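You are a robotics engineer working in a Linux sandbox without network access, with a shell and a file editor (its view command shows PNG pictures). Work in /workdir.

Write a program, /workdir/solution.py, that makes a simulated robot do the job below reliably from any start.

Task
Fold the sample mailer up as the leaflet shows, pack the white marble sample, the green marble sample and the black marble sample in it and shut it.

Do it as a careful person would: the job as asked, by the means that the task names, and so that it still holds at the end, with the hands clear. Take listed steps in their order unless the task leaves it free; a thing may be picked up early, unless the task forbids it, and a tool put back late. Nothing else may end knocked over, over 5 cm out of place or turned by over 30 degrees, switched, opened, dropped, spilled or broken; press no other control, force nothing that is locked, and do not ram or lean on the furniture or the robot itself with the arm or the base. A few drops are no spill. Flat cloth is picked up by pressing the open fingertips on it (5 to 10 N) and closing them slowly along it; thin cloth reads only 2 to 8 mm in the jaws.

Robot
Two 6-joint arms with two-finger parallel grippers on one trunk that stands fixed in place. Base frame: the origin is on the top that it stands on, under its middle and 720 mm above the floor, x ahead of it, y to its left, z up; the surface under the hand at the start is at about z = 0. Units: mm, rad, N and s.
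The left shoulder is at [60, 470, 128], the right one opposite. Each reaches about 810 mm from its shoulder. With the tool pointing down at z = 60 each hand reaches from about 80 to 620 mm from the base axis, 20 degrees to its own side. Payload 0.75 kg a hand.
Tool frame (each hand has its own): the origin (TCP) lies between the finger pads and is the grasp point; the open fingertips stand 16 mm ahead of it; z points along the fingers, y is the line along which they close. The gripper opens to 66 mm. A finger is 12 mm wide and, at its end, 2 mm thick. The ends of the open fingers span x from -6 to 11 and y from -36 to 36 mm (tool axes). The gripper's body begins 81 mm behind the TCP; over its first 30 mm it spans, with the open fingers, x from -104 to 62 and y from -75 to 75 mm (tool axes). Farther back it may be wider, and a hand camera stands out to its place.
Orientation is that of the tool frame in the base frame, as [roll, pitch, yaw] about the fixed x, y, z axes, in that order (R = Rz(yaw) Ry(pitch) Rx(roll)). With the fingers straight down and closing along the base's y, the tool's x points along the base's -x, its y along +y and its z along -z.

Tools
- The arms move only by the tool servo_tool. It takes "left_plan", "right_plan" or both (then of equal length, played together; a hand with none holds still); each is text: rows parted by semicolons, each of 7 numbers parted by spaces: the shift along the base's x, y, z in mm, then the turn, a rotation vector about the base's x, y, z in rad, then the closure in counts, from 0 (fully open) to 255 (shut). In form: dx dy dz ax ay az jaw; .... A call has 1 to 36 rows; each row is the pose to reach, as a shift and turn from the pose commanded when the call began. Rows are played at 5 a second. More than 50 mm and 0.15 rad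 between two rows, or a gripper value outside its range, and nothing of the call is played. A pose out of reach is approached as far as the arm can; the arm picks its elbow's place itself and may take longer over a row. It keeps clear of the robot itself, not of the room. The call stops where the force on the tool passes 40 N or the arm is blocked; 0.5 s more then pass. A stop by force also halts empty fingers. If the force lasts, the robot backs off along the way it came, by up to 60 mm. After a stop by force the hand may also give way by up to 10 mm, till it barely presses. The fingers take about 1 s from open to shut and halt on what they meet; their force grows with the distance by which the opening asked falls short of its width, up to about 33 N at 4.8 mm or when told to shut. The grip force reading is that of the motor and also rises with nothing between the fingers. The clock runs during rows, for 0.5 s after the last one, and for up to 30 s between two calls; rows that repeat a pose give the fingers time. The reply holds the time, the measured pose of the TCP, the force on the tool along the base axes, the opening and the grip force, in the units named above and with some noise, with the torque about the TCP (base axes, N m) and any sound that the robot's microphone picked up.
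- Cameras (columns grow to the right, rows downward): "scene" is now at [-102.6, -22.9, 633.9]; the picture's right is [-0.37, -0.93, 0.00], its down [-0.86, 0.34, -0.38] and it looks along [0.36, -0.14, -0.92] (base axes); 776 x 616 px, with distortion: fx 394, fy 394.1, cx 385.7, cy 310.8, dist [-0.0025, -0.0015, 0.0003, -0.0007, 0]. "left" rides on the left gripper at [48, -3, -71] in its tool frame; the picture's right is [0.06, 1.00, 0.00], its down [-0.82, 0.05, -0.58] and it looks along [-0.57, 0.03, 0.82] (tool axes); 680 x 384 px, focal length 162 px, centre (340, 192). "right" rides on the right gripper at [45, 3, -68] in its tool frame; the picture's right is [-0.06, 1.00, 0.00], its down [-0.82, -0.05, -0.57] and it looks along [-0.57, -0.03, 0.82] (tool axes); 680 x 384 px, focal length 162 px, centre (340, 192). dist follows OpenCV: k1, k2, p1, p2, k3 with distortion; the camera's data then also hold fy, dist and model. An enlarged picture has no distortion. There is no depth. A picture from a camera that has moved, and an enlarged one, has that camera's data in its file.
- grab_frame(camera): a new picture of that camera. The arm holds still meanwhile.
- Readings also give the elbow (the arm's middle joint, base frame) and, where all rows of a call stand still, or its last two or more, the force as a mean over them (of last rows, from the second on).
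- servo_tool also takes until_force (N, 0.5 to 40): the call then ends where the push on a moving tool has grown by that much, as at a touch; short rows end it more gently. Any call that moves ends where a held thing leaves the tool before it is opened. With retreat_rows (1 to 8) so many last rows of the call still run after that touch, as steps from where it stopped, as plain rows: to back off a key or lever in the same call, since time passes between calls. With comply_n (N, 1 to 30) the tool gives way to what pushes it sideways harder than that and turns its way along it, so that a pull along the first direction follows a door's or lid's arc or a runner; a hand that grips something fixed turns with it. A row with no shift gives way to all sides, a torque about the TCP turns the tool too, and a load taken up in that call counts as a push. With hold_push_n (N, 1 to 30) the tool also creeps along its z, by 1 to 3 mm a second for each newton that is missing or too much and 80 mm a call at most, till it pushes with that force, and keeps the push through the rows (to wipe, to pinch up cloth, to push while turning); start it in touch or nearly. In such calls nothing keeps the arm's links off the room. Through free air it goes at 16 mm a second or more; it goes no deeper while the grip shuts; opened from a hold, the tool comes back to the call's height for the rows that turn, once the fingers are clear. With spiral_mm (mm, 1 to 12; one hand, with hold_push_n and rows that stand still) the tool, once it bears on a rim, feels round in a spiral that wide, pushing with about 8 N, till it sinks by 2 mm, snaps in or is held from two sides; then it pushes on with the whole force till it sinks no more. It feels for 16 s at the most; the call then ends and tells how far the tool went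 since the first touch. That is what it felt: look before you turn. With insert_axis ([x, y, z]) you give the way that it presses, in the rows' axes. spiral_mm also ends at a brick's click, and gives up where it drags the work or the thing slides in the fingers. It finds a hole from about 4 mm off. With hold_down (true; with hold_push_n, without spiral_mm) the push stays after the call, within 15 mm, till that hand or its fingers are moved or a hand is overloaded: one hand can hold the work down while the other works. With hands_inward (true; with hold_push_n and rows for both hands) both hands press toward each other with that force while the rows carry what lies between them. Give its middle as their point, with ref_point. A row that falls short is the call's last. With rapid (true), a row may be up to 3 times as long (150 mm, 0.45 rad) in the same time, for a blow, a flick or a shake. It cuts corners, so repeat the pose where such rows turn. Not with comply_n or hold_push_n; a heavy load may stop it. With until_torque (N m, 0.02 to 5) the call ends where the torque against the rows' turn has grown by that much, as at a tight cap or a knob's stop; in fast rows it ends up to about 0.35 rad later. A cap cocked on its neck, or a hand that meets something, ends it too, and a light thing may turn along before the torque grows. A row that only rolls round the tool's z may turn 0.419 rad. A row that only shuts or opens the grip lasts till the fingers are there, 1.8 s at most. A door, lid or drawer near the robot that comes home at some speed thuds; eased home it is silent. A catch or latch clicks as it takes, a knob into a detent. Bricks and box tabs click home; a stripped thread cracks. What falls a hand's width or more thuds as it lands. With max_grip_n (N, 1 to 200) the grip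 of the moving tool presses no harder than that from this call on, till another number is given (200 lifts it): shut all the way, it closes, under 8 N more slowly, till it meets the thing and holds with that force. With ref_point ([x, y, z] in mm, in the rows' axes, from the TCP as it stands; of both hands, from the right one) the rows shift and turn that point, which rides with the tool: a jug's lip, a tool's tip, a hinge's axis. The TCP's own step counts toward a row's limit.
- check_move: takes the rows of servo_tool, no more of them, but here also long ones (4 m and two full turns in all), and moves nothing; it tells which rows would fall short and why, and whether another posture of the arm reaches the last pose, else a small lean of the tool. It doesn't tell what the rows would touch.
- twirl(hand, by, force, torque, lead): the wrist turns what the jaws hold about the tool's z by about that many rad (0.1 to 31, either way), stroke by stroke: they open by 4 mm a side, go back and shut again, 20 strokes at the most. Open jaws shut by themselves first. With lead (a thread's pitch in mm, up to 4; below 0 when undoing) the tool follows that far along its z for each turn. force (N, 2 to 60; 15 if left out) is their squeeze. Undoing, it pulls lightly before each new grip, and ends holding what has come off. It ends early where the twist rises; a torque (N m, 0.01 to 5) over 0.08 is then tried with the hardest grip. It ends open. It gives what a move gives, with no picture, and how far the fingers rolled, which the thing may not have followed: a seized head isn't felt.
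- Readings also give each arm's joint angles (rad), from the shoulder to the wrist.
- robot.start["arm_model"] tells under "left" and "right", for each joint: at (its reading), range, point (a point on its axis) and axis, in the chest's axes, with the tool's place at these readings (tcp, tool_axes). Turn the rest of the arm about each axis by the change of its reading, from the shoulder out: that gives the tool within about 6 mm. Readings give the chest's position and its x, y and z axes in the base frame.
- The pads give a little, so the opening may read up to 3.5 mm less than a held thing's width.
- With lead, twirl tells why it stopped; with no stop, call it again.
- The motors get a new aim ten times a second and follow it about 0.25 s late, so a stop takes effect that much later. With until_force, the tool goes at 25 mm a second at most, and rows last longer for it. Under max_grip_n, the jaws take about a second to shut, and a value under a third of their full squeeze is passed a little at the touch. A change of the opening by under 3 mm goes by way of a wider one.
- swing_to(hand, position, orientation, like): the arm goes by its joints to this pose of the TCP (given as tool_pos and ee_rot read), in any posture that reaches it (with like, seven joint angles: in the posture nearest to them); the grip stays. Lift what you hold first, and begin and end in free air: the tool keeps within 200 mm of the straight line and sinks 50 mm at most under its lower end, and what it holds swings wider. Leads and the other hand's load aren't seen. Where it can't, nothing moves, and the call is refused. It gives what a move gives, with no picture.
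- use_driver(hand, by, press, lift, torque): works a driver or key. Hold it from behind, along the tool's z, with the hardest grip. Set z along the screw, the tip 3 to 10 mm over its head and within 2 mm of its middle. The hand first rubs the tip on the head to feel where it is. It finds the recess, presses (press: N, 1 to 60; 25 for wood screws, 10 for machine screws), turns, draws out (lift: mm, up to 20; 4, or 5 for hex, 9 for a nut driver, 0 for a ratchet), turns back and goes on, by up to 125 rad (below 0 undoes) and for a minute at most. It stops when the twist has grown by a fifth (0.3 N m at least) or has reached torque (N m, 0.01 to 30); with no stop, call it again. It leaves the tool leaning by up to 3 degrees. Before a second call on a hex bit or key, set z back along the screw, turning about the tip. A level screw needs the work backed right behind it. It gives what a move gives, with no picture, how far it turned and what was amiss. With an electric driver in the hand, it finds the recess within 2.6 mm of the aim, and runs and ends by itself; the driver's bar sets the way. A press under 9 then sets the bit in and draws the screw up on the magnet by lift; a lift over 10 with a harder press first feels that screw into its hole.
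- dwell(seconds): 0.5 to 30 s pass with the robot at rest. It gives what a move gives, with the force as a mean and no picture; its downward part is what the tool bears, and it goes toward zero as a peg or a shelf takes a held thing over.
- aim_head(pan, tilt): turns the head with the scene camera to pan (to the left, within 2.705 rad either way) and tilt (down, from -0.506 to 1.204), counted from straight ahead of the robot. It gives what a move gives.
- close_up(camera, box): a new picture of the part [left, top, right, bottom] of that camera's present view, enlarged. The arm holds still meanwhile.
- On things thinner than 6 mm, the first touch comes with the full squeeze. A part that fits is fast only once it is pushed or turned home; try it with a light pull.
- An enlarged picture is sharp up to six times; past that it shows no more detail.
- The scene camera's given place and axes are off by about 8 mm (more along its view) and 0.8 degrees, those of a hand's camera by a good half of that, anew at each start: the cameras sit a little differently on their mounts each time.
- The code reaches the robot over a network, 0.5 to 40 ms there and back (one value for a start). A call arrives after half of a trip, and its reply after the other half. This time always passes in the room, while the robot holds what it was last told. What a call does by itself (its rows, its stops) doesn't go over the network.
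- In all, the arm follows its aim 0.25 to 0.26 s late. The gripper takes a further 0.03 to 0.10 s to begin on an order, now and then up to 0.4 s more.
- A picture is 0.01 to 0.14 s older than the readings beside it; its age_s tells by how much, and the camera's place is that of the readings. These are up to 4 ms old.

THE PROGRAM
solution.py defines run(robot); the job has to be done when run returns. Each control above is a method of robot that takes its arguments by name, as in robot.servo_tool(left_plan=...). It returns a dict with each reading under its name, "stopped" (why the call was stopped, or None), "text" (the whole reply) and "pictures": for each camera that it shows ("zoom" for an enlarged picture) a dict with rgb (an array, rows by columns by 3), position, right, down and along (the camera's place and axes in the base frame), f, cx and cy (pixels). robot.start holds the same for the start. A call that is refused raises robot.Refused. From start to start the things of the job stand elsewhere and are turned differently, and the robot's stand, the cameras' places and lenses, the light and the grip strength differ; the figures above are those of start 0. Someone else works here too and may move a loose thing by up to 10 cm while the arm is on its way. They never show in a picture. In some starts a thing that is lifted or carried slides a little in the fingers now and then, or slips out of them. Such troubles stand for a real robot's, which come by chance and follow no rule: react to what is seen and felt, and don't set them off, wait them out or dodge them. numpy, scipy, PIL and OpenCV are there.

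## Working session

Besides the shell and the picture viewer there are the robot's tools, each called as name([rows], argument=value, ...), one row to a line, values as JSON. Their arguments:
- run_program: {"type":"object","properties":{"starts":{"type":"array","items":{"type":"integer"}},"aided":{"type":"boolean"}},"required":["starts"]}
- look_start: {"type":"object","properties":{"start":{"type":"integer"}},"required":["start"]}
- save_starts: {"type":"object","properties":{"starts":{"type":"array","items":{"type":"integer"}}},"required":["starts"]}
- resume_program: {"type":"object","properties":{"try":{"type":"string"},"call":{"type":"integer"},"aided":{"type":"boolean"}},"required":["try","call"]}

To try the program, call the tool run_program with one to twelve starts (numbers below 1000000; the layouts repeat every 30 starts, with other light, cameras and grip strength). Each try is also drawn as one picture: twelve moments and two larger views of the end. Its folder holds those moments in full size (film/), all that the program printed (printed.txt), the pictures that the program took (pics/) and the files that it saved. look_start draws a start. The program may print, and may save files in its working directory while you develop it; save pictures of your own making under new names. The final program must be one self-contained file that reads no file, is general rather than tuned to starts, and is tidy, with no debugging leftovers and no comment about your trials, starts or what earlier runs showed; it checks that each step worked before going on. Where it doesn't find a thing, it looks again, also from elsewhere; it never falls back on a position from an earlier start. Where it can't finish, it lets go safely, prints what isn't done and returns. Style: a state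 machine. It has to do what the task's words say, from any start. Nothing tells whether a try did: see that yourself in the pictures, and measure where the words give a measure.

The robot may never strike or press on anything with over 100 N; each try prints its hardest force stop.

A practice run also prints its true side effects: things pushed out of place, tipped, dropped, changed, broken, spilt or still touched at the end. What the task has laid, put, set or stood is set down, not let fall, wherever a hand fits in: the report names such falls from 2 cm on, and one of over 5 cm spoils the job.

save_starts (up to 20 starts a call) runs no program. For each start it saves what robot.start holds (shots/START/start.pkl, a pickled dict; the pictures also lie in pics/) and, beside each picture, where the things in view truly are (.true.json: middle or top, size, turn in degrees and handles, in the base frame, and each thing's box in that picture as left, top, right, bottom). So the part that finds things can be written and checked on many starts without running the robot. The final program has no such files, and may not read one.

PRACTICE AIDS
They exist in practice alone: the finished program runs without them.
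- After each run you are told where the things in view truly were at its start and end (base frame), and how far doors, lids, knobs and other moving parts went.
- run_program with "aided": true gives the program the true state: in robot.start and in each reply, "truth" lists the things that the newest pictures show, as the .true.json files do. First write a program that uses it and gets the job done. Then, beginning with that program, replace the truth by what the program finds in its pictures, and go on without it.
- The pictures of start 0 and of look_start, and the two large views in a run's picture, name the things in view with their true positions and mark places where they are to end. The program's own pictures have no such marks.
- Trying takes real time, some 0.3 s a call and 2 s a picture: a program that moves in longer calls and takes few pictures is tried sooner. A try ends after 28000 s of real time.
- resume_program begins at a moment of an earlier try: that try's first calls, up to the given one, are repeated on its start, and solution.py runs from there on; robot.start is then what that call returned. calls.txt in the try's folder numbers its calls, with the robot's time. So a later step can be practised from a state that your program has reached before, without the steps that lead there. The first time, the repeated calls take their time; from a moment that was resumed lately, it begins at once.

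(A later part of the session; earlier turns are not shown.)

```bash
cd /workdir; cat src/g_job.py | head -420
```

```text
# ---------------------------------------------------------------- the job

COLOURS = ('white', 'green', 'black')
PLACES_IN_MAILER = (-27, 27, 0)
EARS = [hand + end for hand in HANDS for end in (' front ear', ' back ear')]
WINGS = [hand + ' wing' for hand in HANDS]
SWINGS = {'front': (0, 88), 'back': (0, 96), 'lid': (-20, 96), 'tuck': (-8, 100), 'ear': (-24, 96), 'wing': (0, 108),
          'outer': (0, 92), 'top': (0, 92), 'inner': (0, 100)}
SIGHTS = [((40, 110, 90), 0, -90, -90), ((30, 20, 70), 5, -10, -90), ((-20, 30, 70), 40, 0, -90),
          ((85, 60, 70), 35, 30, -150), ((35, 30, 90), 30, -90, -90), ((10, 20, 70), 35, -130, -30),
          ((70, 20, 70), 40, -180, -90), ((110, 10, 90), 10, -150, 0), ((50, 130, 60), 40, -30, -90)]


def all_but(samples, colour):
    return [frame for name, frame in samples.items() if name != colour]


class Job:
    """The state machine. Each state looks whether its step is done; if not, it works at it and is entered again."""

    def __init__(self, robot):
        self.body = Body(robot)
        self.arms, self.eyes = self.body.arms, Eyes(self.body)
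        self.mailer = self.room = self.spots = self.wall_place = self.side_place = self.carried = None
        self.calibrated, self.bent, self.clicked, self.packed = set(), set(), set(), []
        self.states = [(self.survey, 3, 'finding the mailer and the samples'),
                       (self.clear_table, 12, 'making room for the mailer'),
                       (self.fetch_blank, 9, 'sliding the blank between the arms'),
                       (self.calibrate_arms, 4, 'calibrating the arms'),
                       (self.front_wall, 6, 'raising the front wall'),
                       (self.back_wall, 7, 'raising the back wall'),
                       (self.turn_mailer, 5, 'turning the mailer square'),
                       (self.ears, 6, 'folding the ears in'),
                       (self.side_walls, 7, 'rolling and locking the side walls'),
                       (self.pack, 12, 'packing the samples'),
                       (self.tuck_flap, 3, 'bending the tuck flap'),
                       (self.lid, 5, 'shutting the lid')]

    def run(self):
        for index, (state, tries, _) in enumerate(self.states):
            trouble = 'it did not take'
            for _ in range(tries + 1):
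                try:
                    if state():
                        break
                except Failed as failure:
                    trouble = failure
                    self.let_go()
            else:
                self.let_go()
                print('Not done: %s (%s).' % ('; '.join(step[2] for step in self.states[index:]), trouble))
                return
        print('The mailer is folded, packed and shut.')

    # ------------------------------------------------------------ helpers

    def move(self, **manner):
        self.body.move(self.mailer.frame, **manner)

    def travel(self, height, **poses):
        self.body.travel(self.mailer.frame, height, **poses)

    def here(self, hand):
        return self.mailer.frame.local(self.arms[hand].goal.at)

    def go_home(self, *hands, height=120):
        self.body.travel(height=height, exact=False, **{hand: HOME[hand] for hand in hands or HANDS})

    def let_go(self):
        """Put back what is carried, open the fingers and take the hands away."""
        for hand, arm in self.arms.items():
            steps = [lambda: self.body.move(linger=2, squeeze=200, **{hand: Pose(arm.at, gap=min(OPEN, arm.gap + 18))}),
                     lambda: self.body.draw_back(hand, 60),
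                     lambda: self.body.move(**{hand: Pose((*arm.at[:2], max(arm.at[2], 130)))}),
                     lambda: self.go_home(hand, height=160), lambda: self.body.swing(hand, HOME[hand])]
            if self.carried and self.carried[0] == hand:
                steps.insert(0, lambda: self.set_down(*self.carried, 95))
            for step in steps if norm(arm.at - HOME[hand].at) > 30 else []:
                try:
                    step()
                except Failed:
                    continue
        self.carried = None

    def look(self, *creases):
        """Find the mailer and the angles of the named creases, and return all its angles."""
        creases = {name: SWINGS[name.split()[-1]] for name in creases}
        mailer = self.mailer
        for pan in (0, *Eyes.PANS):
            around = mailer.frame.world(block(-150, 290, -235, 235))
            mailer, bare = fit_mailer(self.eyes.close_chart(np.vstack([around, *mailer.solids()]), 1.25, pan),
                                      mailer, creases, 4)
            if bare < 1500:
                self.mailer = mailer
                return mailer.angles
            mailer = search_mailer(self.eyes.overview(pan), self.mailer, range(-180, 180, 6))
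        raise Failed('the mailer is not to be seen')

    def expect(self, angles):
        self.mailer.angles.update(angles)

    def check_pinch(self, hand, what):
        if not 1 < self.arms[hand].gap < 6:
            raise Failed('the %s hand has no hold on the %s' % (hand, what))

    def hold_down(self, hand, u, v, axes, force, height=70):
        """Press the mailer to the table with the shut fingertips."""
        self.travel(height, **{hand: Pose((u, v, CARD + 12), axes, SHUT)})
        self.move(step=5, **{hand: Pose((u, v, CARD + 3))})
        self.body.touch_down(hand)
        self.body.press(hand, force)

    def release(self, hand):
        """Leave a hold made by hold_down."""
        self.body.lift(6, hand)
        self.body.draw_back(hand, 30)

    def slide(self, goal, grips, axes):
        """Slide the mailer to the goal under shut fingertips."""
        start = self.mailer.frame
        self.travel(70, **{hand: Pose(grip + 18 * UP, axes(hand, start), SHUT) for hand, grip in grips.items()})
        self.body.touch_down(*grips)
        steps = 1 + int(max(norm(goal.world(grip) - start.world(grip)) for grip in grips.values()) / 35)
        for frame in between(start, goal, steps)[1:]:
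            self.mailer.frame = frame
            self.body.rub(9, **{hand: Pose(frame.world(grip), frame.axes @ axes(hand, frame))
                                for hand, grip in grips.items()})
        self.body.lift(20, *grips)

    # ------------------------------------------------------------ samples

    def look_closely(self, hand, colour, frame, within):
        """Where the hand's camera finds the sample that should lie at the frame."""
        for fit, found, seen in find_samples(self.eyes.hand_chart(hand, frame.world(block(-85, 85, -85, 85)), 1.5), 5):
            seen = Frame(seen.x, seen.y, frame.yaw + wrap(seen.yaw - frame.yaw, 180))
            if fit > (.62 if found == colour else .8) and seen.near(frame, within, 20):
                return seen
        raise Failed('the %s sample is not where it was seen' % colour)

    def pick(self, hand, colour, frame, grip, others):
        """Take up a sample, looking at it twice on the way down."""
        body, arm, first = self.body, self.arms[hand], frame
        body.travel(frame, 70, exact=False, **{hand: short_of(Pose(grip.at, grip.axes, opening_for(frame, others)), 58)})
        frame = self.look_closely(hand, colour, frame, 45)
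        body.move(frame, step=12, **{hand: above(grip, 26)})
        frame = self.look_closely(hand, colour, frame, 12)
        if hand not in self.calibrated:
            arm.adopt(first.origin - frame.origin)
            frame = Frame(first.x, first.y, frame.yaw)
        body.move(frame, **{hand: above(grip, 22)})
        body.settle(hand, within=2)
        body.move(frame, step=6, **{hand: above(grip, 2)})
        body.touch_down(hand)
        body.lift(4, hand)
        body.move(linger=5, **{hand: Pose(gap=SHUT)})
        if not 29 < arm.gap < 38:
            raise Failed('the fingers missed the %s sample' % colour)
        self.carried = hand, frame, grip

    def check_hold(self, hand):
        if self.arms[hand].gap < 25:
            self.carried = None
            raise Failed('the sample slipped out of the fingers')

    def set_down(self, hand, frame, grip, height, gap=50):
        """Carry the sample over the height to the frame, set it down by touch and open the fingers."""
        self.check_hold(hand)
        self.body.travel(frame, height, exact=False, **{hand: above(grip, height - grip.at[2])})
        self.check_hold(hand)
        self.body.move(frame, step=14, **{hand: above(grip, 12)})
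        self.body.settle(hand)
        self.check_hold(hand)
        self.body.touch_down(hand)
        self.body.move(linger=3, **{hand: [Pose(self.arms[hand].at), Pose(gap=gap)]})
        self.carried = None
        self.body.move(step=14, **{hand: Pose(self.arms[hand].goal.at + 24 * UP)})

    def parked(self, frame):
        return any(frame.near(spot, 22) and abs(wrap(frame.yaw - spot.yaw, 180)) < 25 for spot in self.spots)

    def strain(self, hand, frame, grip):
        pose = grip.after(HOME[hand], frame)
        return max(self.room.strain(self.arms[hand], each) for each in (pose, short_of(pose, 58)))

    def park(self, colour, samples):
        """Move a sample to a free parking spot or, if the left hand cannot do that, into the left hand's reach."""
        others = all_but(samples, colour)
        spot = max(self.spots, key=lambda each: min([45] + [norm(each.origin - other.origin) for other in others]))
        choices = []
        for hand in HANDS:
            for frame in (samples[colour], samples[colour].moved((0, 0, 180))):
                for pitch in (7, -7, 20, -20, 32, -32):
                    to_spot = hand == 'left' and self.strain(hand, spot, sample_grip(pitch)) < 10
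                    choices += [(self.strain(hand, frame, sample_grip(pitch, bank)) + .3 * abs(pitch - 3)
                                 + .8 * abs(bank) + 14 * (not to_spot), hand, frame, pitch, bank, to_spot)
                                for bank in (0, 9, -9)]
        _, hand, frame, pitch, bank, to_spot = min(choices, key=lambda choice: choice[0])
        self.pick(hand, colour, frame, sample_grip(pitch, bank), others)
        grip, middle = sample_grip(pitch), self.room.middle(others)
        if to_spot:
            self.body.travel(Frame(190, 170, spot.yaw), 42, exact=False, **{hand: above(grip, 37)})
        else:
            spot = min((middle.moved((0, 0, frame.yaw + yaw)) for yaw in range(-60, 61, 20)),
                       key=lambda each: self.strain(hand, each, grip) + .1 * abs(each.yaw - frame.yaw))
        self.set_down(hand, spot, grip, 42)
        self.go_home(hand)

    # ------------------------------------------------------------ states

    def survey(self):
        for hand in HANDS:
            self.body.swing(hand, HOME[hand])
        chart = self.eyes.overview()
        self.mailer = search_mailer(chart, Mailer(Frame()), range(-180, 180, 6))
        self.look()
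        samples = [frame.world(SAMPLE) for frame in self.eyes.samples(COLOURS).values()]
        self.room = Room(chart, self.mailer.solids() + samples, self.arms)
        self.spots = self.room.parking()
        self.wall_place = self.room.place_for(ROOM_FOR_WALLS, Frame(200, 0, 38),
                                              (range(-16, 17, 8), range(-48, 9, 8), (-4, 0, 4)))
        self.side_place = self.room.place_for(ROOM_FOR_SIDES, Frame(215, 0, 0),
                                              (range(-20, 21, 5), range(-30, 21, 10), [0]))
        return True

    def clear_table(self):
        samples = self.eyes.samples(COLOURS)
        waiting = [colour for colour in COLOURS if not self.parked(samples[colour])]
        if waiting:
            self.park(max(waiting, key=lambda colour: (opening_for(samples[colour], all_but(samples, colour)),
                                                       samples[colour].y)), samples)
        return not waiting

    def fetch_blank(self):
        self.look()
        if self.mailer.frame.near(self.wall_place, 10, 4):
            return True
        goal = self.room.way_for_blank(self.arms, self.mailer.frame, self.wall_place)
        grips = grips_for(self.arms, self.mailer.frame, goal)
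        if not grips:
            raise Failed('the blank is out of reach')
        self.slide(goal, grips, lambda hand, frame: frame.axes.T @ DOWN)
        self.go_home(*grips, height=60)

    def calibrate_arms(self):
        """Show each hand's camera the flat blank from several poses, and learn the arm's errors from that."""
        self.look()
        blank = self.mailer.frame = self.eyes.level(self.mailer.frame)
        for hand in [hand for hand in HANDS if hand not in self.calibrated]:
            arm, sightings, miss = self.arms[hand], [], np.inf
            for at, lean, roll, toward in SIGHTS:
                pose = Pose(beside(hand, *at), from_side(hand, lean, roll, toward), OPEN)
                self.body.move(step=45, turn_step=7, linger=1,
                               **{hand: self.body.route(hand, Frame(blank.x, blank.y), pose, 0)})
                picture = self.body.picture(hand)
                view, agree = place_camera(hand_view(arm, picture), blank)
                if agree > 70:
                    sightings.append(sighting(arm, View(picture), view))
                    miss = calibrate(arm, sightings)
                    arm.goal = Pose(arm.at, arm.axes, OPEN)
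            self.go_home(hand, height=90)
            if len(sightings) < 6 or miss > 1.5:
                raise Failed('the %s camera\'s views of the blank do not agree' % hand)
            self.calibrated.add(hand)
        return True

    def front_wall(self):
        """Pry the front wall up, then bend it well past upright so that it springs back to about upright."""
        angle = self.look('front')['front']
        if angle > 55 and 'front' in self.bent:
            return True
        self.hold_down('left', 20, -50, leaning(35, 205), 16)
        wall = Crease(-WALL_U, -55, 0)
        if angle < 22:
            lever = Lever(self.body, self.mailer.frame, 'right', wall, leaning(56, 0))
            lever.pry_up(-FRONT_U - WALL_U, 10, 44, 84)
            lever.follow([(44, 60), (44, 40), (75, 35)], step=12)
            self.expect({'front': 44})
        else:
            lever = Lever(self.body, self.mailer.frame, 'right', wall, leaning(40, 0), SHUT, 0)
            self.travel(70, right=lever.pose(80, 12))
            lever.follow([(46, 12)] + [(44, a) for a in sweep(12, 150, 14)] + [(44, 159, 0, 2)], step=12)
            self.body.wait(5)
            lever.follow([(44, a) for a in sweep(159, 45, 8)] + [(80, 35)], step=12)
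            self.bent.add('front')
            self.expect({'front': 88})
        self.release('left')
        self.go_home()

    def back_wall(self):
        """Lift the back wall by the tuck flap, then bend it well past upright from behind."""
        angle = self.look('back', 'tuck')['back']
        if angle > 68:
            return True
        if not self.mailer.frame.near(self.wall_place, 40, 12):
            return self.slide_by_sides(self.wall_place)
        if angle < 35:
            self.lift_back_wall()
        else:
            self.bend_back_wall()
        self.go_home()

    def lift_back_wall(self):
        wall, tuck = Crease(WALL_U, 30, 180), Crease(TUCK_U, 30, 180)
        self.hold_down('right', 160, 5, leaning(30, 60, 180), 16, 90)
        lever = Lever(self.body, self.mailer.frame, 'left', tuck, leaning(56, 180))
        lever.pry_up(TUCK[0][0] - TUCK_U, 11, 28, 30)
        lever.gap = SHUT
        lever.follow([(28, 30)], step=8, linger=3)
        self.check_pinch('left', 'tuck flap')
        radius = norm((self.mailer.frame.local(self.arms['left'].at) - lever.offset - tuck.at)[::2]) + 3

        def lifting(a):
            bend = np.clip(a, 34, 102)
            return Pose(wall.point(TUCK_U - WALL_U, a) + radius * tuck.along(max(bend, a)) + lever.offset,
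                        leaning(90 - bend, 180), SHUT, wall.facing(a))

        self.release('right')
        self.hold_down('right', -12, -138, leaning(38, 90, 180), 20, 90)
        self.move(step=12, left=[lifting(a) for a in sweep(0, 110, 8)])
        self.body.wait(2)
        self.move(step=12, left=[lifting(a) for a in sweep(110, 60, 6)])
        self.move(linger=2, left=Pose(gap=40))
        self.body.draw_back('left', 45)
        self.move(left=Pose((230, 170, 190)))
        self.expect({'back': 52})
        self.release('right')

    def bend_back_wall(self):
        wall = Crease(WALL_U, 0, 180)

        def pushing(a, force=0):
            return Pose(wall.point(46, a, -2), leaning(np.interp(a, (70, 125), (66, 30)), 180), SHUT,
                        force * wall.facing(a))

        self.hold_down('right', -12, -138, leaning(38, 90, 180), 20, 90)
        self.travel(170, left=Pose((260, 0, 150), leaning(50, 180), SHUT))
        self.move(left=[Pose((225, 0, 45), leaning(66, 180)), Pose((110, 0, 45))])
        self.move(step=10, linger=1, left=[pushing(a) for a in range(55, 131, 15)] + [pushing(140, 3), pushing(148, 8)])
        self.body.wait(5)
        self.move(step=10, left=[pushing(a) for a in range(140, 64, -15)] + [Pose((150, 0, 50))])
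        self.expect({'back': 82})
        self.release('right')
        self.move(left=[Pose((190, 30, 70)), Pose((170, 200, 100), leaning(30, 180))])

    def slide_by_sides(self, goal):
        """Slide the mailer by its two side flaps."""
        self.slide(goal, {hand: beside(hand, -15, 182, 0) for hand in HANDS}, lambda hand, frame: from_side(hand, 10, 0))
        self.go_home()

    def turn_mailer(self):
        self.look('back', *EARS)
        if self.mailer.frame.near(self.side_place, 8, 3):
            return True
        self.slide_by_sides(self.side_place)

    def ears(self):
        """Bend the ears of one side far in, while the other hand holds the base down."""
        angles = self.look('back', *EARS)
        flat = [name for name in EARS if angles[name] < 60]
        if not flat:
            return True
        hand = flat[0].split()[0]
        holder, axes = OTHER[hand], from_side(OTHER[hand], 16, 180)
        self.travel(85, **{holder: Pose(beside(holder, -13, 190, 85), axes, SHUT)})
        self.hold_down(holder, -13, SIDE[holder] * 25, axes, 14, 85)
        for name, end, first, last in ((hand + ' front ear', -1, -30, 142), (hand + ' back ear', 1, -20, 140)):
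            if name in flat:
                start = ear_pose(hand, end, first)
                start.at[0] += 17 * end
                self.travel(70, **{hand: Pose(start.at + beside(hand, 0, 35, 0), start.axes, SHUT)})
                self.move(step=12, **{hand: start})
                self.move(step=10, **{hand: [ear_pose(hand, end, a, 1) for a in np.linspace(first, last, 14)]})
                self.body.wait(5)
                self.move(step=12, **{hand: [ear_pose(hand, end, a) for a in sweep(last, 60, 5)]
                                      + [Pose(ear_pose(hand, end, 60).at + beside(hand, 0, 45, 30))]})
                self.expect({name: 78})
        self.move(**{holder: [Pose(self.here(holder) + beside(holder, 0, v, z))
                              for v, z in ((0, 0), (0, 15), (25, 45), (55, 75), (190, 80))]})
        self.go_home()

    def side_walls(self):
        """Raise a side wall, roll it over the ears and press its tabs into their slots."""
        panels = [hand + part for hand in HANDS if hand not in self.clicked for part in (' outer', ' top', ' inner')]
        angles = self.look('back', *panels, *(hand + ' outer' for hand in self.clicked))
        self.clicked = {hand for hand in self.clicked if angles[hand + ' outer'] > 75}
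        if len(self.clicked) == 2:
            return True
        hand = 'left' if 'right' in self.clicked else 'right'
        holder, flat = OTHER[hand], angles[hand + ' outer'] < 25
        curled = not flat and angles[hand + ' top'] + angles[hand + ' inner'] > 70
        if self.recentre(holder):
            return False
        if flat or self.clicked:
            self.grip_front_wall(holder)
        if flat:
            self.raise_side(hand)
        if self.clicked:
            self.roll_side(hand, curled)
            self.lock_side(hand)
        elif not flat:
            self.grip_tuck_flap(holder, angles['back'])
            self.look('back', hand + ' outer')
            self.roll_side(hand, curled)
            self.free_tuck_flap(holder)
            self.grip_front_wall(holder)
            self.lock_side(hand)
        self.free_front_wall(holder)
        self.go_home()

    def recentre(self, hand):
        """If the mailer has strayed from its place, draw it back by its front wall. Returns whether it had."""
        if self.mailer.frame.near(self.side_place, 25, 8):
            return False
        self.grip_front_wall(hand)
        self.mailer.frame = self.side_place
        self.move(step=10, turn_step=2, linger=1, **{hand: front_wall_pose(hand)})
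        self.free_front_wall(hand)
        self.go_home(hand)
```

```bash
cd /workdir; sed -n 420,640p src/g_job.py
```

```text
        self.go_home(hand)
        return True

    def grip_front_wall(self, hand):
        around = front_wall_pose(hand, -5, 40)
        self.travel(90, **{hand: short_of(around, 50)})
        self.move(step=12, **{hand: around})
        self.move(step=3, linger=3, **{hand: [front_wall_pose(hand, 0, 12), Pose(gap=SHUT)]})
        self.check_pinch(hand, 'front wall')

    def free_front_wall(self, hand):
        self.move(step=2, linger=1, **{hand: [front_wall_pose(hand)]
                                       + [front_wall_pose(hand, 1.5, gap) for gap in (0, 6, 10, 15, 22, 36)]})
        self.body.draw_back(hand, 55)

    def grip_tuck_flap(self, hand, angle):
        """Take the top of the leaning back wall and lid, and pull them upright."""
        wall = Crease(WALL_U, SIDE[hand] * 48, 180)

        def pose(a, gap, force=0, aside=0):
            return Pose(wall.point(TUCK_U - WALL_U + 22, a) + beside(hand, 0, aside, 0),
                        rot_y(90 - a) @ from_side(hand, 30, 90), gap, -force * wall.along(a))

        self.travel(150, **{hand: pose(angle, 60, aside=110)})
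        self.move(step=15, **{hand: pose(angle, 60)})
        self.move(linger=3, **{hand: [pose(angle, gap) for gap in (45, 30, 20, 10, 0)]})
        self.check_pinch(hand, 'tuck flap')
        self.move(step=5, linger=1, **{hand: [pose(angle, SHUT, 6), pose(89, SHUT, 6)]})
        self.expect({'back': 83})

    def free_tuck_flap(self, hand):
        self.move(linger=1, **{hand: [Pose(gap=gap) for gap in (0, 6, 10, 15, 22, 36, 50)]})
        self.move(**{hand: [Pose(self.here(hand) + beside(hand, u, 110, z)) for u, z in ((0, 0), (-80, -60))]})

    def raise_side(self, hand):
        """Tip the mailer a little by its front wall, slip a finger under the side flap and raise that."""
        holder, length = OTHER[hand], EDGE_V - WALL_V
        lever = Lever(self.body, self.mailer.frame, hand, Crease(-30, SIDE[hand] * WALL_V, -90 * SIDE[hand]),
                      from_side(hand, 56, 0), brace=0)
        level = Pose(self.here(holder), from_side(holder, 16, 90))
        pivot, tilt = beside(holder, 0, WALL_V, 0), rot_x(6 * SIDE[hand])
        self.travel(60, **{hand: lever.pose(length + 14, 4)})
        self.move(turn_step=2, linger=1, **{holder: Pose(pivot + tilt @ (level.at - pivot), tilt @ level.axes)})
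        lever.follow([(length - 18, 4)], step=8)
        self.move(turn_step=3, **{holder: level})
        self.body.press(holder, 12)
        lever.follow([(np.interp(a, (4, 32), (length - 18, 64)), a, 0, 1) for a in sweep(4, 88, 12)], step=8)
        self.body.wait(3)
        lever.follow([(64, a) for a in (70, 55, 40, 30)] + [(length + 20, 28)], step=14)
        self.expect({hand + ' outer': 44})

    def roll_side(self, hand, curled):
        """Push the raised side upright and roll its inner half over the ears. It may be curled from a former try."""
        if curled:
            self.travel(90, **{hand: straddle(hand, 112, 86, 28, OPEN)})
            self.move(step=8, **{hand: [straddle(hand, *place, OPEN) for place in ((72, 84, 28), (48, 81, 27), (34, 68, 22))]})
        else:
            crease = Crease(0, WALL_V, -90)
            self.travel(70, **{hand: straddle(hand, 235, 70, 20, SHUT)})
            self.move(step=14, **{hand: [straddle(hand, *crease.point(radius, a, -3)[1:], 22, gap) for a, radius, gap in (
                (15, 140, 0), (18, 120, 0), (35, 115, 0), (50, 110, 20), (65, 106, 45), (80, 106, 66), (90, 106, 66))]})
        self.move(step=8, **{hand: [rolling_pose(hand, a) for a in range(100 if curled else 10, 131, 10)]})

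    def lock_side(self, hand):
        """Pinch the rolled wall together and stroke its inner half down until its tabs click home."""
        def pinch(z, gap, force=0):
            return Pose(beside(hand, -15, 85, z), from_side(hand, 0, 180), gap, -force * UP)

        self.move(step=8, **{hand: [rolling_pose(hand, a) for a in sweep(130, 160, 8)]})
        self.body.heard = ''
        for _ in range(6):
            self.move(step=2, linger=5, squeeze=18, **{hand: pinch(20, SHUT)})
            self.move(linger=1, **{hand: pinch(20, 16)})
            self.move(linger=4, squeeze=7, **{hand: pinch(20, SHUT)})
            self.move(step=2, linger=1, **{hand: [pinch(19, SHUT, 6), pinch(16, SHUT, 10)]})
            self.move(linger=3, **{hand: pinch(18, 20)})
            if 'click' in self.body.heard:
                self.clicked.add(hand)
                break
        self.move(linger=1, squeeze=200, **{hand: pinch(18, 32)})
        self.move(**{hand: pinch(80, 32)})
        self.expect({hand + ' outer': 90, hand + ' top': 82, hand + ' inner': 98, 'front': 88,
                     hand + ' front ear': 90, hand + ' back ear': 90})

    def pack(self):
        """Lay two samples in, push them apart, and lay the third between them."""
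        self.look('lid', 'tuck')
        waiting = [colour for colour in COLOURS if colour not in self.packed]
        if not waiting:
            return True
        if self.recentre('right'):
            return False
        samples = self.eyes.samples(waiting)
        colour = max(waiting, key=lambda each: (opening_for(samples[each], all_but(samples, each)), samples[each].x))
        if not self.parked(samples[colour]):
            return self.park(colour, samples)
        frame, grip = samples[colour], sample_grip()
        frame = Frame(frame.x, frame.y, 90 + wrap(frame.yaw - 90, 180))
        self.pick('left', colour, frame, grip, all_but(samples, colour))
        place = Frame(*self.mailer.frame.world((3, PLACES_IN_MAILER[len(self.packed)], 0))[:2], self.mailer.frame.yaw)
        self.set_down('left', place, Pose(grip.at + CARD * UP, grip.axes), 85, 41)
        self.packed.append(colour)
        if len(self.packed) == 2:
            self.move(linger=3, left=Pose((1, 0, 30), gap=SHUT))
            self.move(step=8, linger=2, left=[Pose((2, 0, 9))] + [Pose(gap=gap) for gap in (15, 25, 35, 43, 50)])
            self.move(linger=1, left=Pose(gap=42))
        self.move(left=Pose(self.here('left') * (0, 1, 0) + (-8, 0, 90)))
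        self.go_home('left')

    def grip_wing(self, hand, angle, lid_at):
        self.travel(170, **{hand: short_of(wing_pose(hand, angle, 44, lid_at), 50)})
        self.move(step=12, **{hand: wing_pose(hand, angle, 44, lid_at)})
        self.move(step=1, linger=3, **{hand: wing_pose(hand, angle, SHUT)})
        self.check_pinch(hand, 'wing')

    def free_wing(self, hand, angle):
        self.move(linger=3, **{hand: wing_pose(hand, angle, 24)})
        self.body.draw_back(hand, 60)

    def lid_at(self):
        """How far back the open lid stands at the height of its wings."""
        return WALL_U + 58 * cos(self.mailer.angles['back']) + 62 * cos(self.mailer.angles['back'] + self.mailer.angles['lid'])

    def tuck_flap(self):
        """Break the tuck flap's crease while the other hand holds the lid by a wing."""
        angles = self.look('lid', 'tuck', *WINGS)
        if angles['tuck'] > 33:
            return True
        if self.recentre('right'):
            return False
        crease = Crease(LID_AT, 55, 180, RIM_Z + LID_LENGTH)

        def pose(a, gap, aside=0):
            return Pose(crease.point(26, 90 + a) + (0, aside, 0), rot_y(-a) @ from_side('left', 80, 90), gap)

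        wing, tuck = max(angles['right wing'], 0), max(angles['tuck'] - 5, 0)
        self.grip_wing('right', wing, self.lid_at())
        self.travel(190, left=pose(tuck, 50, 85))
        self.move(step=15, left=pose(tuck, 50))
        self.move(linger=4, left=Pose(gap=SHUT))
        self.check_pinch('left', 'tuck flap')
        self.move(step=6, left=[pose(a, SHUT) for a in sweep(tuck, 105, 10)])
        self.move(left=[pose(a, SHUT) for a in sweep(105, 60, 3)])
        self.move(linger=3, left=Pose(gap=24))
        self.move(left=pose(60, 24, 95))
        self.expect({'tuck': 47})
        self.free_wing('right', wing)
        self.go_home(height=170)

    def lid(self):
        """Fold the wings in, bring the lid down with its tuck flap inside the front wall, and press it home."""
        angles = self.look('lid', 'tuck', *WINGS)
        if angles['lid'] > 35:
            angles = self.look_from_side()
        if angles['back'] + angles['lid'] > 174:
            return True
        if angles['lid'] > 35:
            self.close_lid(angles['back'] + angles['lid'] - 90)
            return False
        if self.recentre('right'):
            return False
        pinched = max(angles[wing] for wing in WINGS) < 70
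        if pinched:
            self.grip_wing('right', angles['right wing'], self.lid_at())
            self.grip_wing('left', angles['left wing'], LID_AT)
            self.move(**{hand: [wing_pose(hand, a, SHUT) for a in sweep(angles[hand + ' wing'], 55, 4)] for hand in HANDS})
            for hand in HANDS:
                self.move(**{hand: [wing_pose(hand, a, SHUT) for a in (*sweep(55, 104, 4), *sweep(104, 55, 4))]})
        for hand in ('right', 'left'):
            if pinched:
                self.free_wing(hand, 55)
            self.fold_wing_flat(hand, LID_AT if pinched or hand == 'left' else self.lid_at())
        self.free_lid('right')
        self.close_lid(0)

    def fold_wing_flat(self, hand, lid_at):
        """Slide the open fingers over the lid's edge, so that they fold its wing nearly flat against it."""
        self.travel(135, **{hand: fork_pose(hand, lid_at - 9, 135, 40)})
        self.move(step=8, **{hand: fork_pose(hand, lid_at - 9, 48, 40)})
        self.move(step=1, linger=2, **{hand: fork_pose(hand, 52, 48, 17)})
        self.expect({hand + ' wing': 94})

    def free_lid(self, hand):
        self.move(step=1, linger=2, **{hand: fork_pose(hand, 48, 48, 44)})
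        self.move(step=10, **{hand: fork_pose(hand, 48, 135, 44)})

    def close_lid(self, lid):
        """Catch the lid and its tuck flap between the right hand's fingers and steer the flap into the mailer."""
        def follow(*stages):
            self.move(step=6, right=[closing_pose('right', *stage) for stage in stages])

        self.travel(215 if lid < 35 else 160, right=above(closing_pose('right', lid, 42, 32, 16), 12))
        follow((lid, 42, 32, 16), (lid, 65, 34, 8), (lid, 85, 36, 4), (lid, 100, 38, 2))
        if lid < 35:
            self.free_lid('left')
            self.go_home('left', height=135)
        follow(*((a, np.interp(a, (36, 56, 63, 73), (104, 110, 111, 108)), np.interp(a, (63, 73), (38, 32)))
                 for a in sweep(lid, 73, int(73 - lid) // 7 + 2)))
        last, axes = self.arms['right'].goal, from_side('right', 20, -90)
        on_lid = self.here('right') + last.gap / 2 * vec(cos(closing_lean(73)), 0, sin(closing_lean(73)))
        self.move(step=5, right=[Pose(on_lid - (OPEN / 2, 0, 3), axes, OPEN), Pose((-53, -8, 68), push=-3 * UP),
                                 Pose((-53, -8, 62), push=-5 * UP)])
        self.body.wait(8)
        self.move(step=4, right=Pose((-53, -8, 85)))
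        self.move(right=Pose((-53, -60, 150)))
        self.expect({'lid': 180 - self.mailer.angles['back'], 'tuck': 88})
        self.go_home('right', height=150)

    def look_from_side(self):
        """Measure a lowered lid with the left hand's camera; from above, shut and ajar look alike."""
        self.travel(170, left=Pose((0, 170, 170), from_side('left', 60, 90), OPEN))
        chart = self.eyes.hand_chart('left', self.mailer.frame.world(block(-260, 260, -520, 110)), 2)
        self.mailer.angles = fit_mailer(chart, self.mailer, {'lid': (32, 100), 'tuck': (40, 100)})[0].angles
        self.go_home('left', height=170)
        return self.mailer.angles


def run(robot):
    Job(robot).run()
```

```bash
cd /workdir; cat src/f_moves.py src/b_shape.py
```

```text
# ---------------------------------------------------------------- poses at the mailer

HOME = {'left': Pose((230, 400, 200), DOWN), 'right': Pose((280, -420, 230), DOWN)}
RIM_Z, LID_LENGTH, LID_AT = 59.5, TUCK_U - LID_U, 59.


def from_side(hand, lean, roll, toward=-90):
    """Axes of a hand that leans in from its own side of the mailer; the right hand mirrors the left."""
    return leaning(lean, toward, roll) if hand == 'left' else leaning(lean, -toward, 180 - roll)


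def beside(hand, u, v, z):
    """A point on the hand's own side of the mailer."""
    return vec(u, SIDE[hand] * v, z)


def sweep(first, last, steps):
    return np.linspace(first, last, steps + 1)[1:]


class Crease:
    """A crease seen along its length. Its panel folds from flat toward the heading `inward`."""

    def __init__(self, u, v, inward, z=CARD / 2):
        self.at, self.inward = vec(u, v, z), vec(cos(inward), sin(inward), 0)

    def along(self, angle):
        return UP * sin(angle) - self.inward * cos(angle)

    def facing(self, angle):
        return UP * cos(angle) + self.inward * sin(angle)

    def point(self, radius, angle, ahead=0):
        return self.at + radius * self.along(angle) + ahead * self.facing(angle)


class Lever:
    """One hand's lower fingertip on arcs about a crease. The other hand, if it presses down, braces against it."""

    def __init__(self, body, frame, hand, crease, axes, gap=OPEN, brace=.5):
        self.body, self.frame, self.hand, self.crease = body, frame, hand, crease
        self.axes, self.gap, self.brace, self.offset = axes, gap, brace, np.zeros(3)

    def pose(self, radius, angle, inward=0, onward=0, ahead=0):
        """The fingertip at a place on the arc, pushing toward the crease and onward round it."""
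        upper = self.axes[:, 1] * np.sign(self.axes[2, 1])
        return Pose(self.crease.point(radius, angle, ahead) + self.gap / 2 * upper + self.offset, self.axes,
                    self.gap, onward * self.crease.facing(angle) - inward * self.crease.along(angle))

    def follow(self, places, **manner):
        paths = {self.hand: [self.pose(*place) for place in places]}
        holder = self.body.arms[OTHER[self.hand]].goal
        if self.brace and holder.push[2] < 0:
            paths[OTHER[self.hand]] = [Pose(push=holder.push[2] * UP - self.brace * pose.push * (1, 1, 0))
                                       for pose in paths[self.hand]]
        self.body.move(self.frame, **paths, **manner)

    def correct(self, radius, direction):
        """Shift the arcs along the direction, so that the fingertip now stands at this radius on the table."""
        miss = self.frame.local(self.body.arms[self.hand].at) - self.pose(radius, 0).at
        self.offset = self.offset + (miss @ direction) * direction

    def pry_up(self, length, force, radius, angle):
        """Catch the flat panel's edge and lift it, then slip under the panel and raise it to the angle."""
        self.body.travel(self.frame, 60, **{self.hand: self.pose(length + 10, 0, ahead=14)})
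        self.body.move(self.frame, step=5, **{self.hand: self.pose(length + 10, 0, ahead=2)})
        self.body.touch_down(self.hand)
        self.correct(length, UP)
        self.follow([(length + 10, 0, 0, -2), (length - 2, 0, 0, -2)], step=3, linger=1)
        self.correct(length, self.crease.inward)
        self.follow([(length, 0, force / 2, -2), (length, 0, force, -1)], step=3, linger=1)
        self.follow([(length, a, force, 3 * min(a / 14, 1)) for a in sweep(0, 32, 12)], step=4)
        self.follow([(length, 32), (length + 10, 32), (length + 12, 8), (length + 10, 1, 0, -1)], step=8)
        self.follow([(length + 5, 1, 0, -1), (length - 7, 2)], step=4)
        self.follow([(np.interp(a, (0, 40), (length - 7, radius)), a, 2 * max(0, 1 - a / 60),
                      np.interp(a, (0, 14, 30, 60), (0, 2, 2, .8))) for a in sweep(0, angle, angle // 6)], step=6)


def ear_pose(hand, end, angle, force=0):
    """The shut fingertips behind an ear that stands at the angle. `end` is -1 at the front and 1 at the back."""
    along, behind = beside(hand, -end * sin(angle), cos(angle), 0), beside(hand, end * cos(angle), sin(angle), 0)
    radius = np.interp(angle, (90, 140), (43, 32 if end > 0 else 40))
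    axes = from_side(hand, 50, 0, np.interp(angle, (0, 60), (-98, -86))) if end > 0 else from_side(hand, 48, 165, -98)
    return Pose(beside(hand, end * WALL_U, EAR_V, 18) + radius * along + (3.5 + 4 * abs(cos(angle))) * behind,
                axes, SHUT, -force * behind)


def front_wall_pose(hand, inward=0, gap=SHUT):
    """The fingers on both faces of the front wall."""
    return Pose(beside(hand, inward - WALL_U, 48, 34), from_side(hand, 16, 90), gap)


def straddle(hand, v, z, lean, gap, push=(0, 0)):
    """The hand across its side wall, with the inner fingertip at v and z."""
    return Pose(beside(hand, -15, v + gap / 2 * cos(lean), z - gap / 2 * sin(lean)), from_side(hand, lean, 180),
                gap, beside(hand, 0, *push))


def rolling_pose(hand, angle):
    """The inner finger on the side wall's inner half, turned so far from upright; the outer finger backs the wall."""
    radius, behind = np.interp(angle, (0, 90, 180), (47, 41, 42)), np.interp(angle, (0, 90), (3, 1.5))
    v = np.interp(angle, (0, 90), (WALL_V, WALL_V - 7)) - radius * sin(angle) + behind * cos(angle)
    lean = np.interp(angle, (90, 150, 160), (22, 4, 0))
    return straddle(hand, v, RIM_Z + radius * cos(angle) + behind * sin(angle), lean,
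                    min(OPEN, (np.interp(angle, (120, 160), (96, 94)) - v) / cos(lean)),
                    (-2 * cos(angle) * (angle < 90), -2 * sin(angle) * (angle < 130)))


def wing_pose(hand, angle, gap, lid_at=LID_AT):
    """The fingers on both faces of a wing of the upright lid."""
    return Pose(beside(hand, lid_at - 27 * sin(angle), WING_V + 27 * cos(angle), 122),
                from_side(hand, 30, -90, angle - 90), gap)


def fork_pose(hand, u, v, gap):
    """The fingers on both faces of the upright lid, from its side."""
    return Pose(beside(hand, u, v, 118), from_side(hand, 60, 90), gap)


def closing_lean(lid):
    return np.interp(lid, (20, 70), (0, 28))


def closing_pose(hand, lid, tuck, radius, slack=0):
    """One fingertip on the lid and the other on the tuck flap, so far from the crease between them."""
    hinge = Crease(WALL_U + 2, SIDE[hand] * 8, 180, RIM_Z)
    edge = Crease(*hinge.point(LID_LENGTH, 90 + lid)[:2], 180, hinge.point(LID_LENGTH, 90 + lid)[2])
    on_tuck, lean = edge.point(radius, 90 + lid + tuck, -1.5), closing_lean(lid)
    across, normal = vec(cos(lean), 0, sin(lean)), -hinge.facing(90 + lid)
    gap = ((edge.at - on_tuck) @ normal + 1.5) / (across @ normal) + slack
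    return Pose(on_tuck + gap / 2 * across, rot_y(-lean) @ from_side(hand, 20, -90), gap)


def opening_for(frame, others):
    """How wide the fingers may stand round the sample at the frame without meeting the other samples."""
    points = [frame.local(point) for other in others for point in other.world(SAMPLE_RIM)]
    return float(np.clip(2 * (min([99] + [abs(v) for u, v, _ in points if abs(u) < 20]) - 11), 46, 58))


def sample_grip(pitch=7, bank=0):
    """The hold on a sample, in the sample's frame."""
    return Pose((-4, 0, 5), rot_x(bank) @ leaning(pitch, 0, 90))


def above(pose, height):
    return Pose(pose.at + height * UP, pose.axes, pose.gap)


def short_of(pose, distance):
    return Pose(pose.at - distance * pose.axes[:, 2], pose.axes, pose.gap)


# ---------------------------------------------------------------- the mailer's shape

CARD = 3.
WALL_U, WALL_V, LID_U, TUCK_U = 56.6, 88.3, 114.6, 224.2
EAR_V, WING_V, TOP_V, INNER_V, EDGE_V, FRONT_U = 85., 77., 146.3, 153.3, 210.5, -114.8
EAR = [(112.3, 85.8), (110.4, 113.4), (96.7, 138.4), (63.5, 138.4), (59.6, 134.3), (59.6, 85.8)]
WING = [(217.3, 77.8), (200.3, 126.6), (163.7, 126.6), (148, 117), (138, 109.5), (129, 101.5), (122.5, 93),
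        (118.5, 85), (117, 77.8)]
TUCK = [(275.3, 50.5), (273.5, 58.8), (268.8, 66), (261, 71), (252.5, 72.7), (TUCK_U, 72.7)]
INNER = [(53.5, INNER_V), (50.3, EDGE_V), (40.7, EDGE_V), (39, 213.3), (20.5, 213.3), (18.8, EDGE_V)]
FRONT = [(FRONT_U, 85.8), (FRONT_U, 10.8), (-109.5, 9.3), (-105.6, 5.4)]


def mirror_u(points):
    return [(-u, v) for u, v in points[::-1]]


def mirror_v(points):
    return [(u, -v) for u, v in points[::-1]]


def both_v(points):
    return points + mirror_v(points)


SIDE_FLAP = [(WALL_U, WALL_V), (58, 95), (58, 147.8), (53.8, 147.8)] + INNER
OUTLINE = np.array(both_v(TUCK + [(TUCK_U, 77.8)] + WING + [(LID_U, 77.8), (LID_U, 85.8)] + EAR + SIDE_FLAP
                          + mirror_u(SIDE_FLAP) + mirror_u(EAR) + FRONT))
SLOTS = [np.array([(a, c), (a, d), (b, d), (b, c)]) for a, b in ((17.8, 41.7), (-41.7, -17.8))
         for c, d in ((80, 84.7), (-84.7, -80))]


def rim(polygon, spacing, shortest=9., outward=1):
    """Points along a polygon's sides, with the sides' outward normals."""
    polygon = np.asarray(polygon, float)
    following = np.roll(polygon, -1, 0)
    sense = outward * np.sign(np.sum(polygon[:, 0] * following[:, 1] - polygon[:, 1] * following[:, 0]))
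    points, normals = [], []
    for a, b in zip(polygon, following):
        length = norm(b - a)
        if length >= shortest:
            along, count = (b - a) / length, max(1, int((length - 3) / spacing))
            points += [a + along * (1.5 + (k + .5) / count * (length - 3)) for k in range(count)]
            normals += [sense * vec(along[1], -along[0])] * count
    return np.array(points), np.array(normals)


def flat_edges():
    """Points and normals of the edges at which the flat blank shows against the table."""
    points, normals = rim(OUTLINE, 4)
    seen = (np.abs(np.abs(points[:, 0]) - 58.8) > 2) | (np.abs(points[:, 1]) > 140)
    parts = [(points[seen], normals[seen])] + [rim(slot, 4, 4, -1) for slot in SLOTS]
    points, normals = (np.vstack(part) for part in zip(*parts))
    return np.c_[points, np.full(len(points), CARD)], np.c_[normals, np.zeros(len(points))]


FLAT_EDGES = flat_edges()


def panel_table():
    """For each panel: its parent, a point of its crease, the way it points when flat, and its outline."""
    panels = {
        'base': (None, (0, 0), (1, 0), both_v([(WALL_U, WALL_V), (-WALL_U, WALL_V)])),
        'front': ('base', (-WALL_U, 0), (-1, 0), both_v([(-WALL_U, 85.8), (FRONT_U, 85.8)])),
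        'back': ('base', (WALL_U, 0), (1, 0), both_v([(LID_U, 85.8), (WALL_U, 85.8)])),
        'lid': ('back', (LID_U, 0), (1, 0), both_v([(TUCK_U, 77.8), (LID_U, 77.8)])),
        'tuck': ('lid', (TUCK_U, 0), (1, 0), both_v(TUCK))}
    for hand, side in SIDE.items():
        for name, parent, crease, outline in (
                ('front ear', 'front', EAR_V, mirror_u(EAR)), ('back ear', 'back', EAR_V, EAR),
                ('wing', 'lid', WING_V, WING),
                ('outer', 'base', WALL_V, [(58, WALL_V), (58, TOP_V), (-58, TOP_V), (-58, WALL_V)]),
                ('top', hand + ' outer', TOP_V, [(54, TOP_V), (54, INNER_V), (-54, INNER_V), (-54, TOP_V)]),
                ('inner', hand + ' top', INNER_V, INNER[:2] + mirror_u(INNER[:2]))):
            panels[hand + ' ' + name] = parent, (0, side * crease), (0, side), [(u, side * v) for u, v in outline]
    return panels


def slab(outline, height):
    return np.array([(u, v, z) for u, v in outline for z in (0, height)], float)


def block(low_u, high_u, low_v, high_v, height=0):
    return slab([(low_u, low_v), (low_u, high_v), (high_u, high_v), (high_u, low_v)], height)


PANELS = panel_table()
SLABS = {name: slab(panel[3], CARD) for name, panel in PANELS.items()}
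SAMPLE = block(-35, 35, -17.5, 17.5, 16)
SAMPLE_RIM = slab(rim(SAMPLE[::2, :2], 4)[0], 0)[::2]


class Mailer:
    """The mailer's place and the angles of its creases."""

    def __init__(self, frame, angles=None):
        self.frame, self.angles = frame, dict(angles or dict.fromkeys(list(PANELS)[1:], 0.))

    def solids(self):
        """The corners of each panel in the table's frame."""
        placed = {'base': (self.frame.axes, self.frame.origin)}
        for name, angle in self.angles.items():
            parent, crease, way, _ = PANELS[name]
            axes, offset = placed[parent]
            step, pivot = turn(np.radians(angle) * vec(way[1], -way[0], 0)), vec(*crease, CARD / 2)
            placed[name] = axes @ step, axes @ (pivot - step @ pivot) + offset
        return [SLABS[name] @ axes.T + offset for name, (axes, offset) in placed.items()]

    def changed(self, names, step):
        """The mailer moved by the step's first three values, with the named creases turned by the others."""
        turned = {name: self.angles[name] + change for name, change in zip(names, step[3:])}
        return Mailer(self.frame.moved(step[:3]), {**self.angles, **turned})
```

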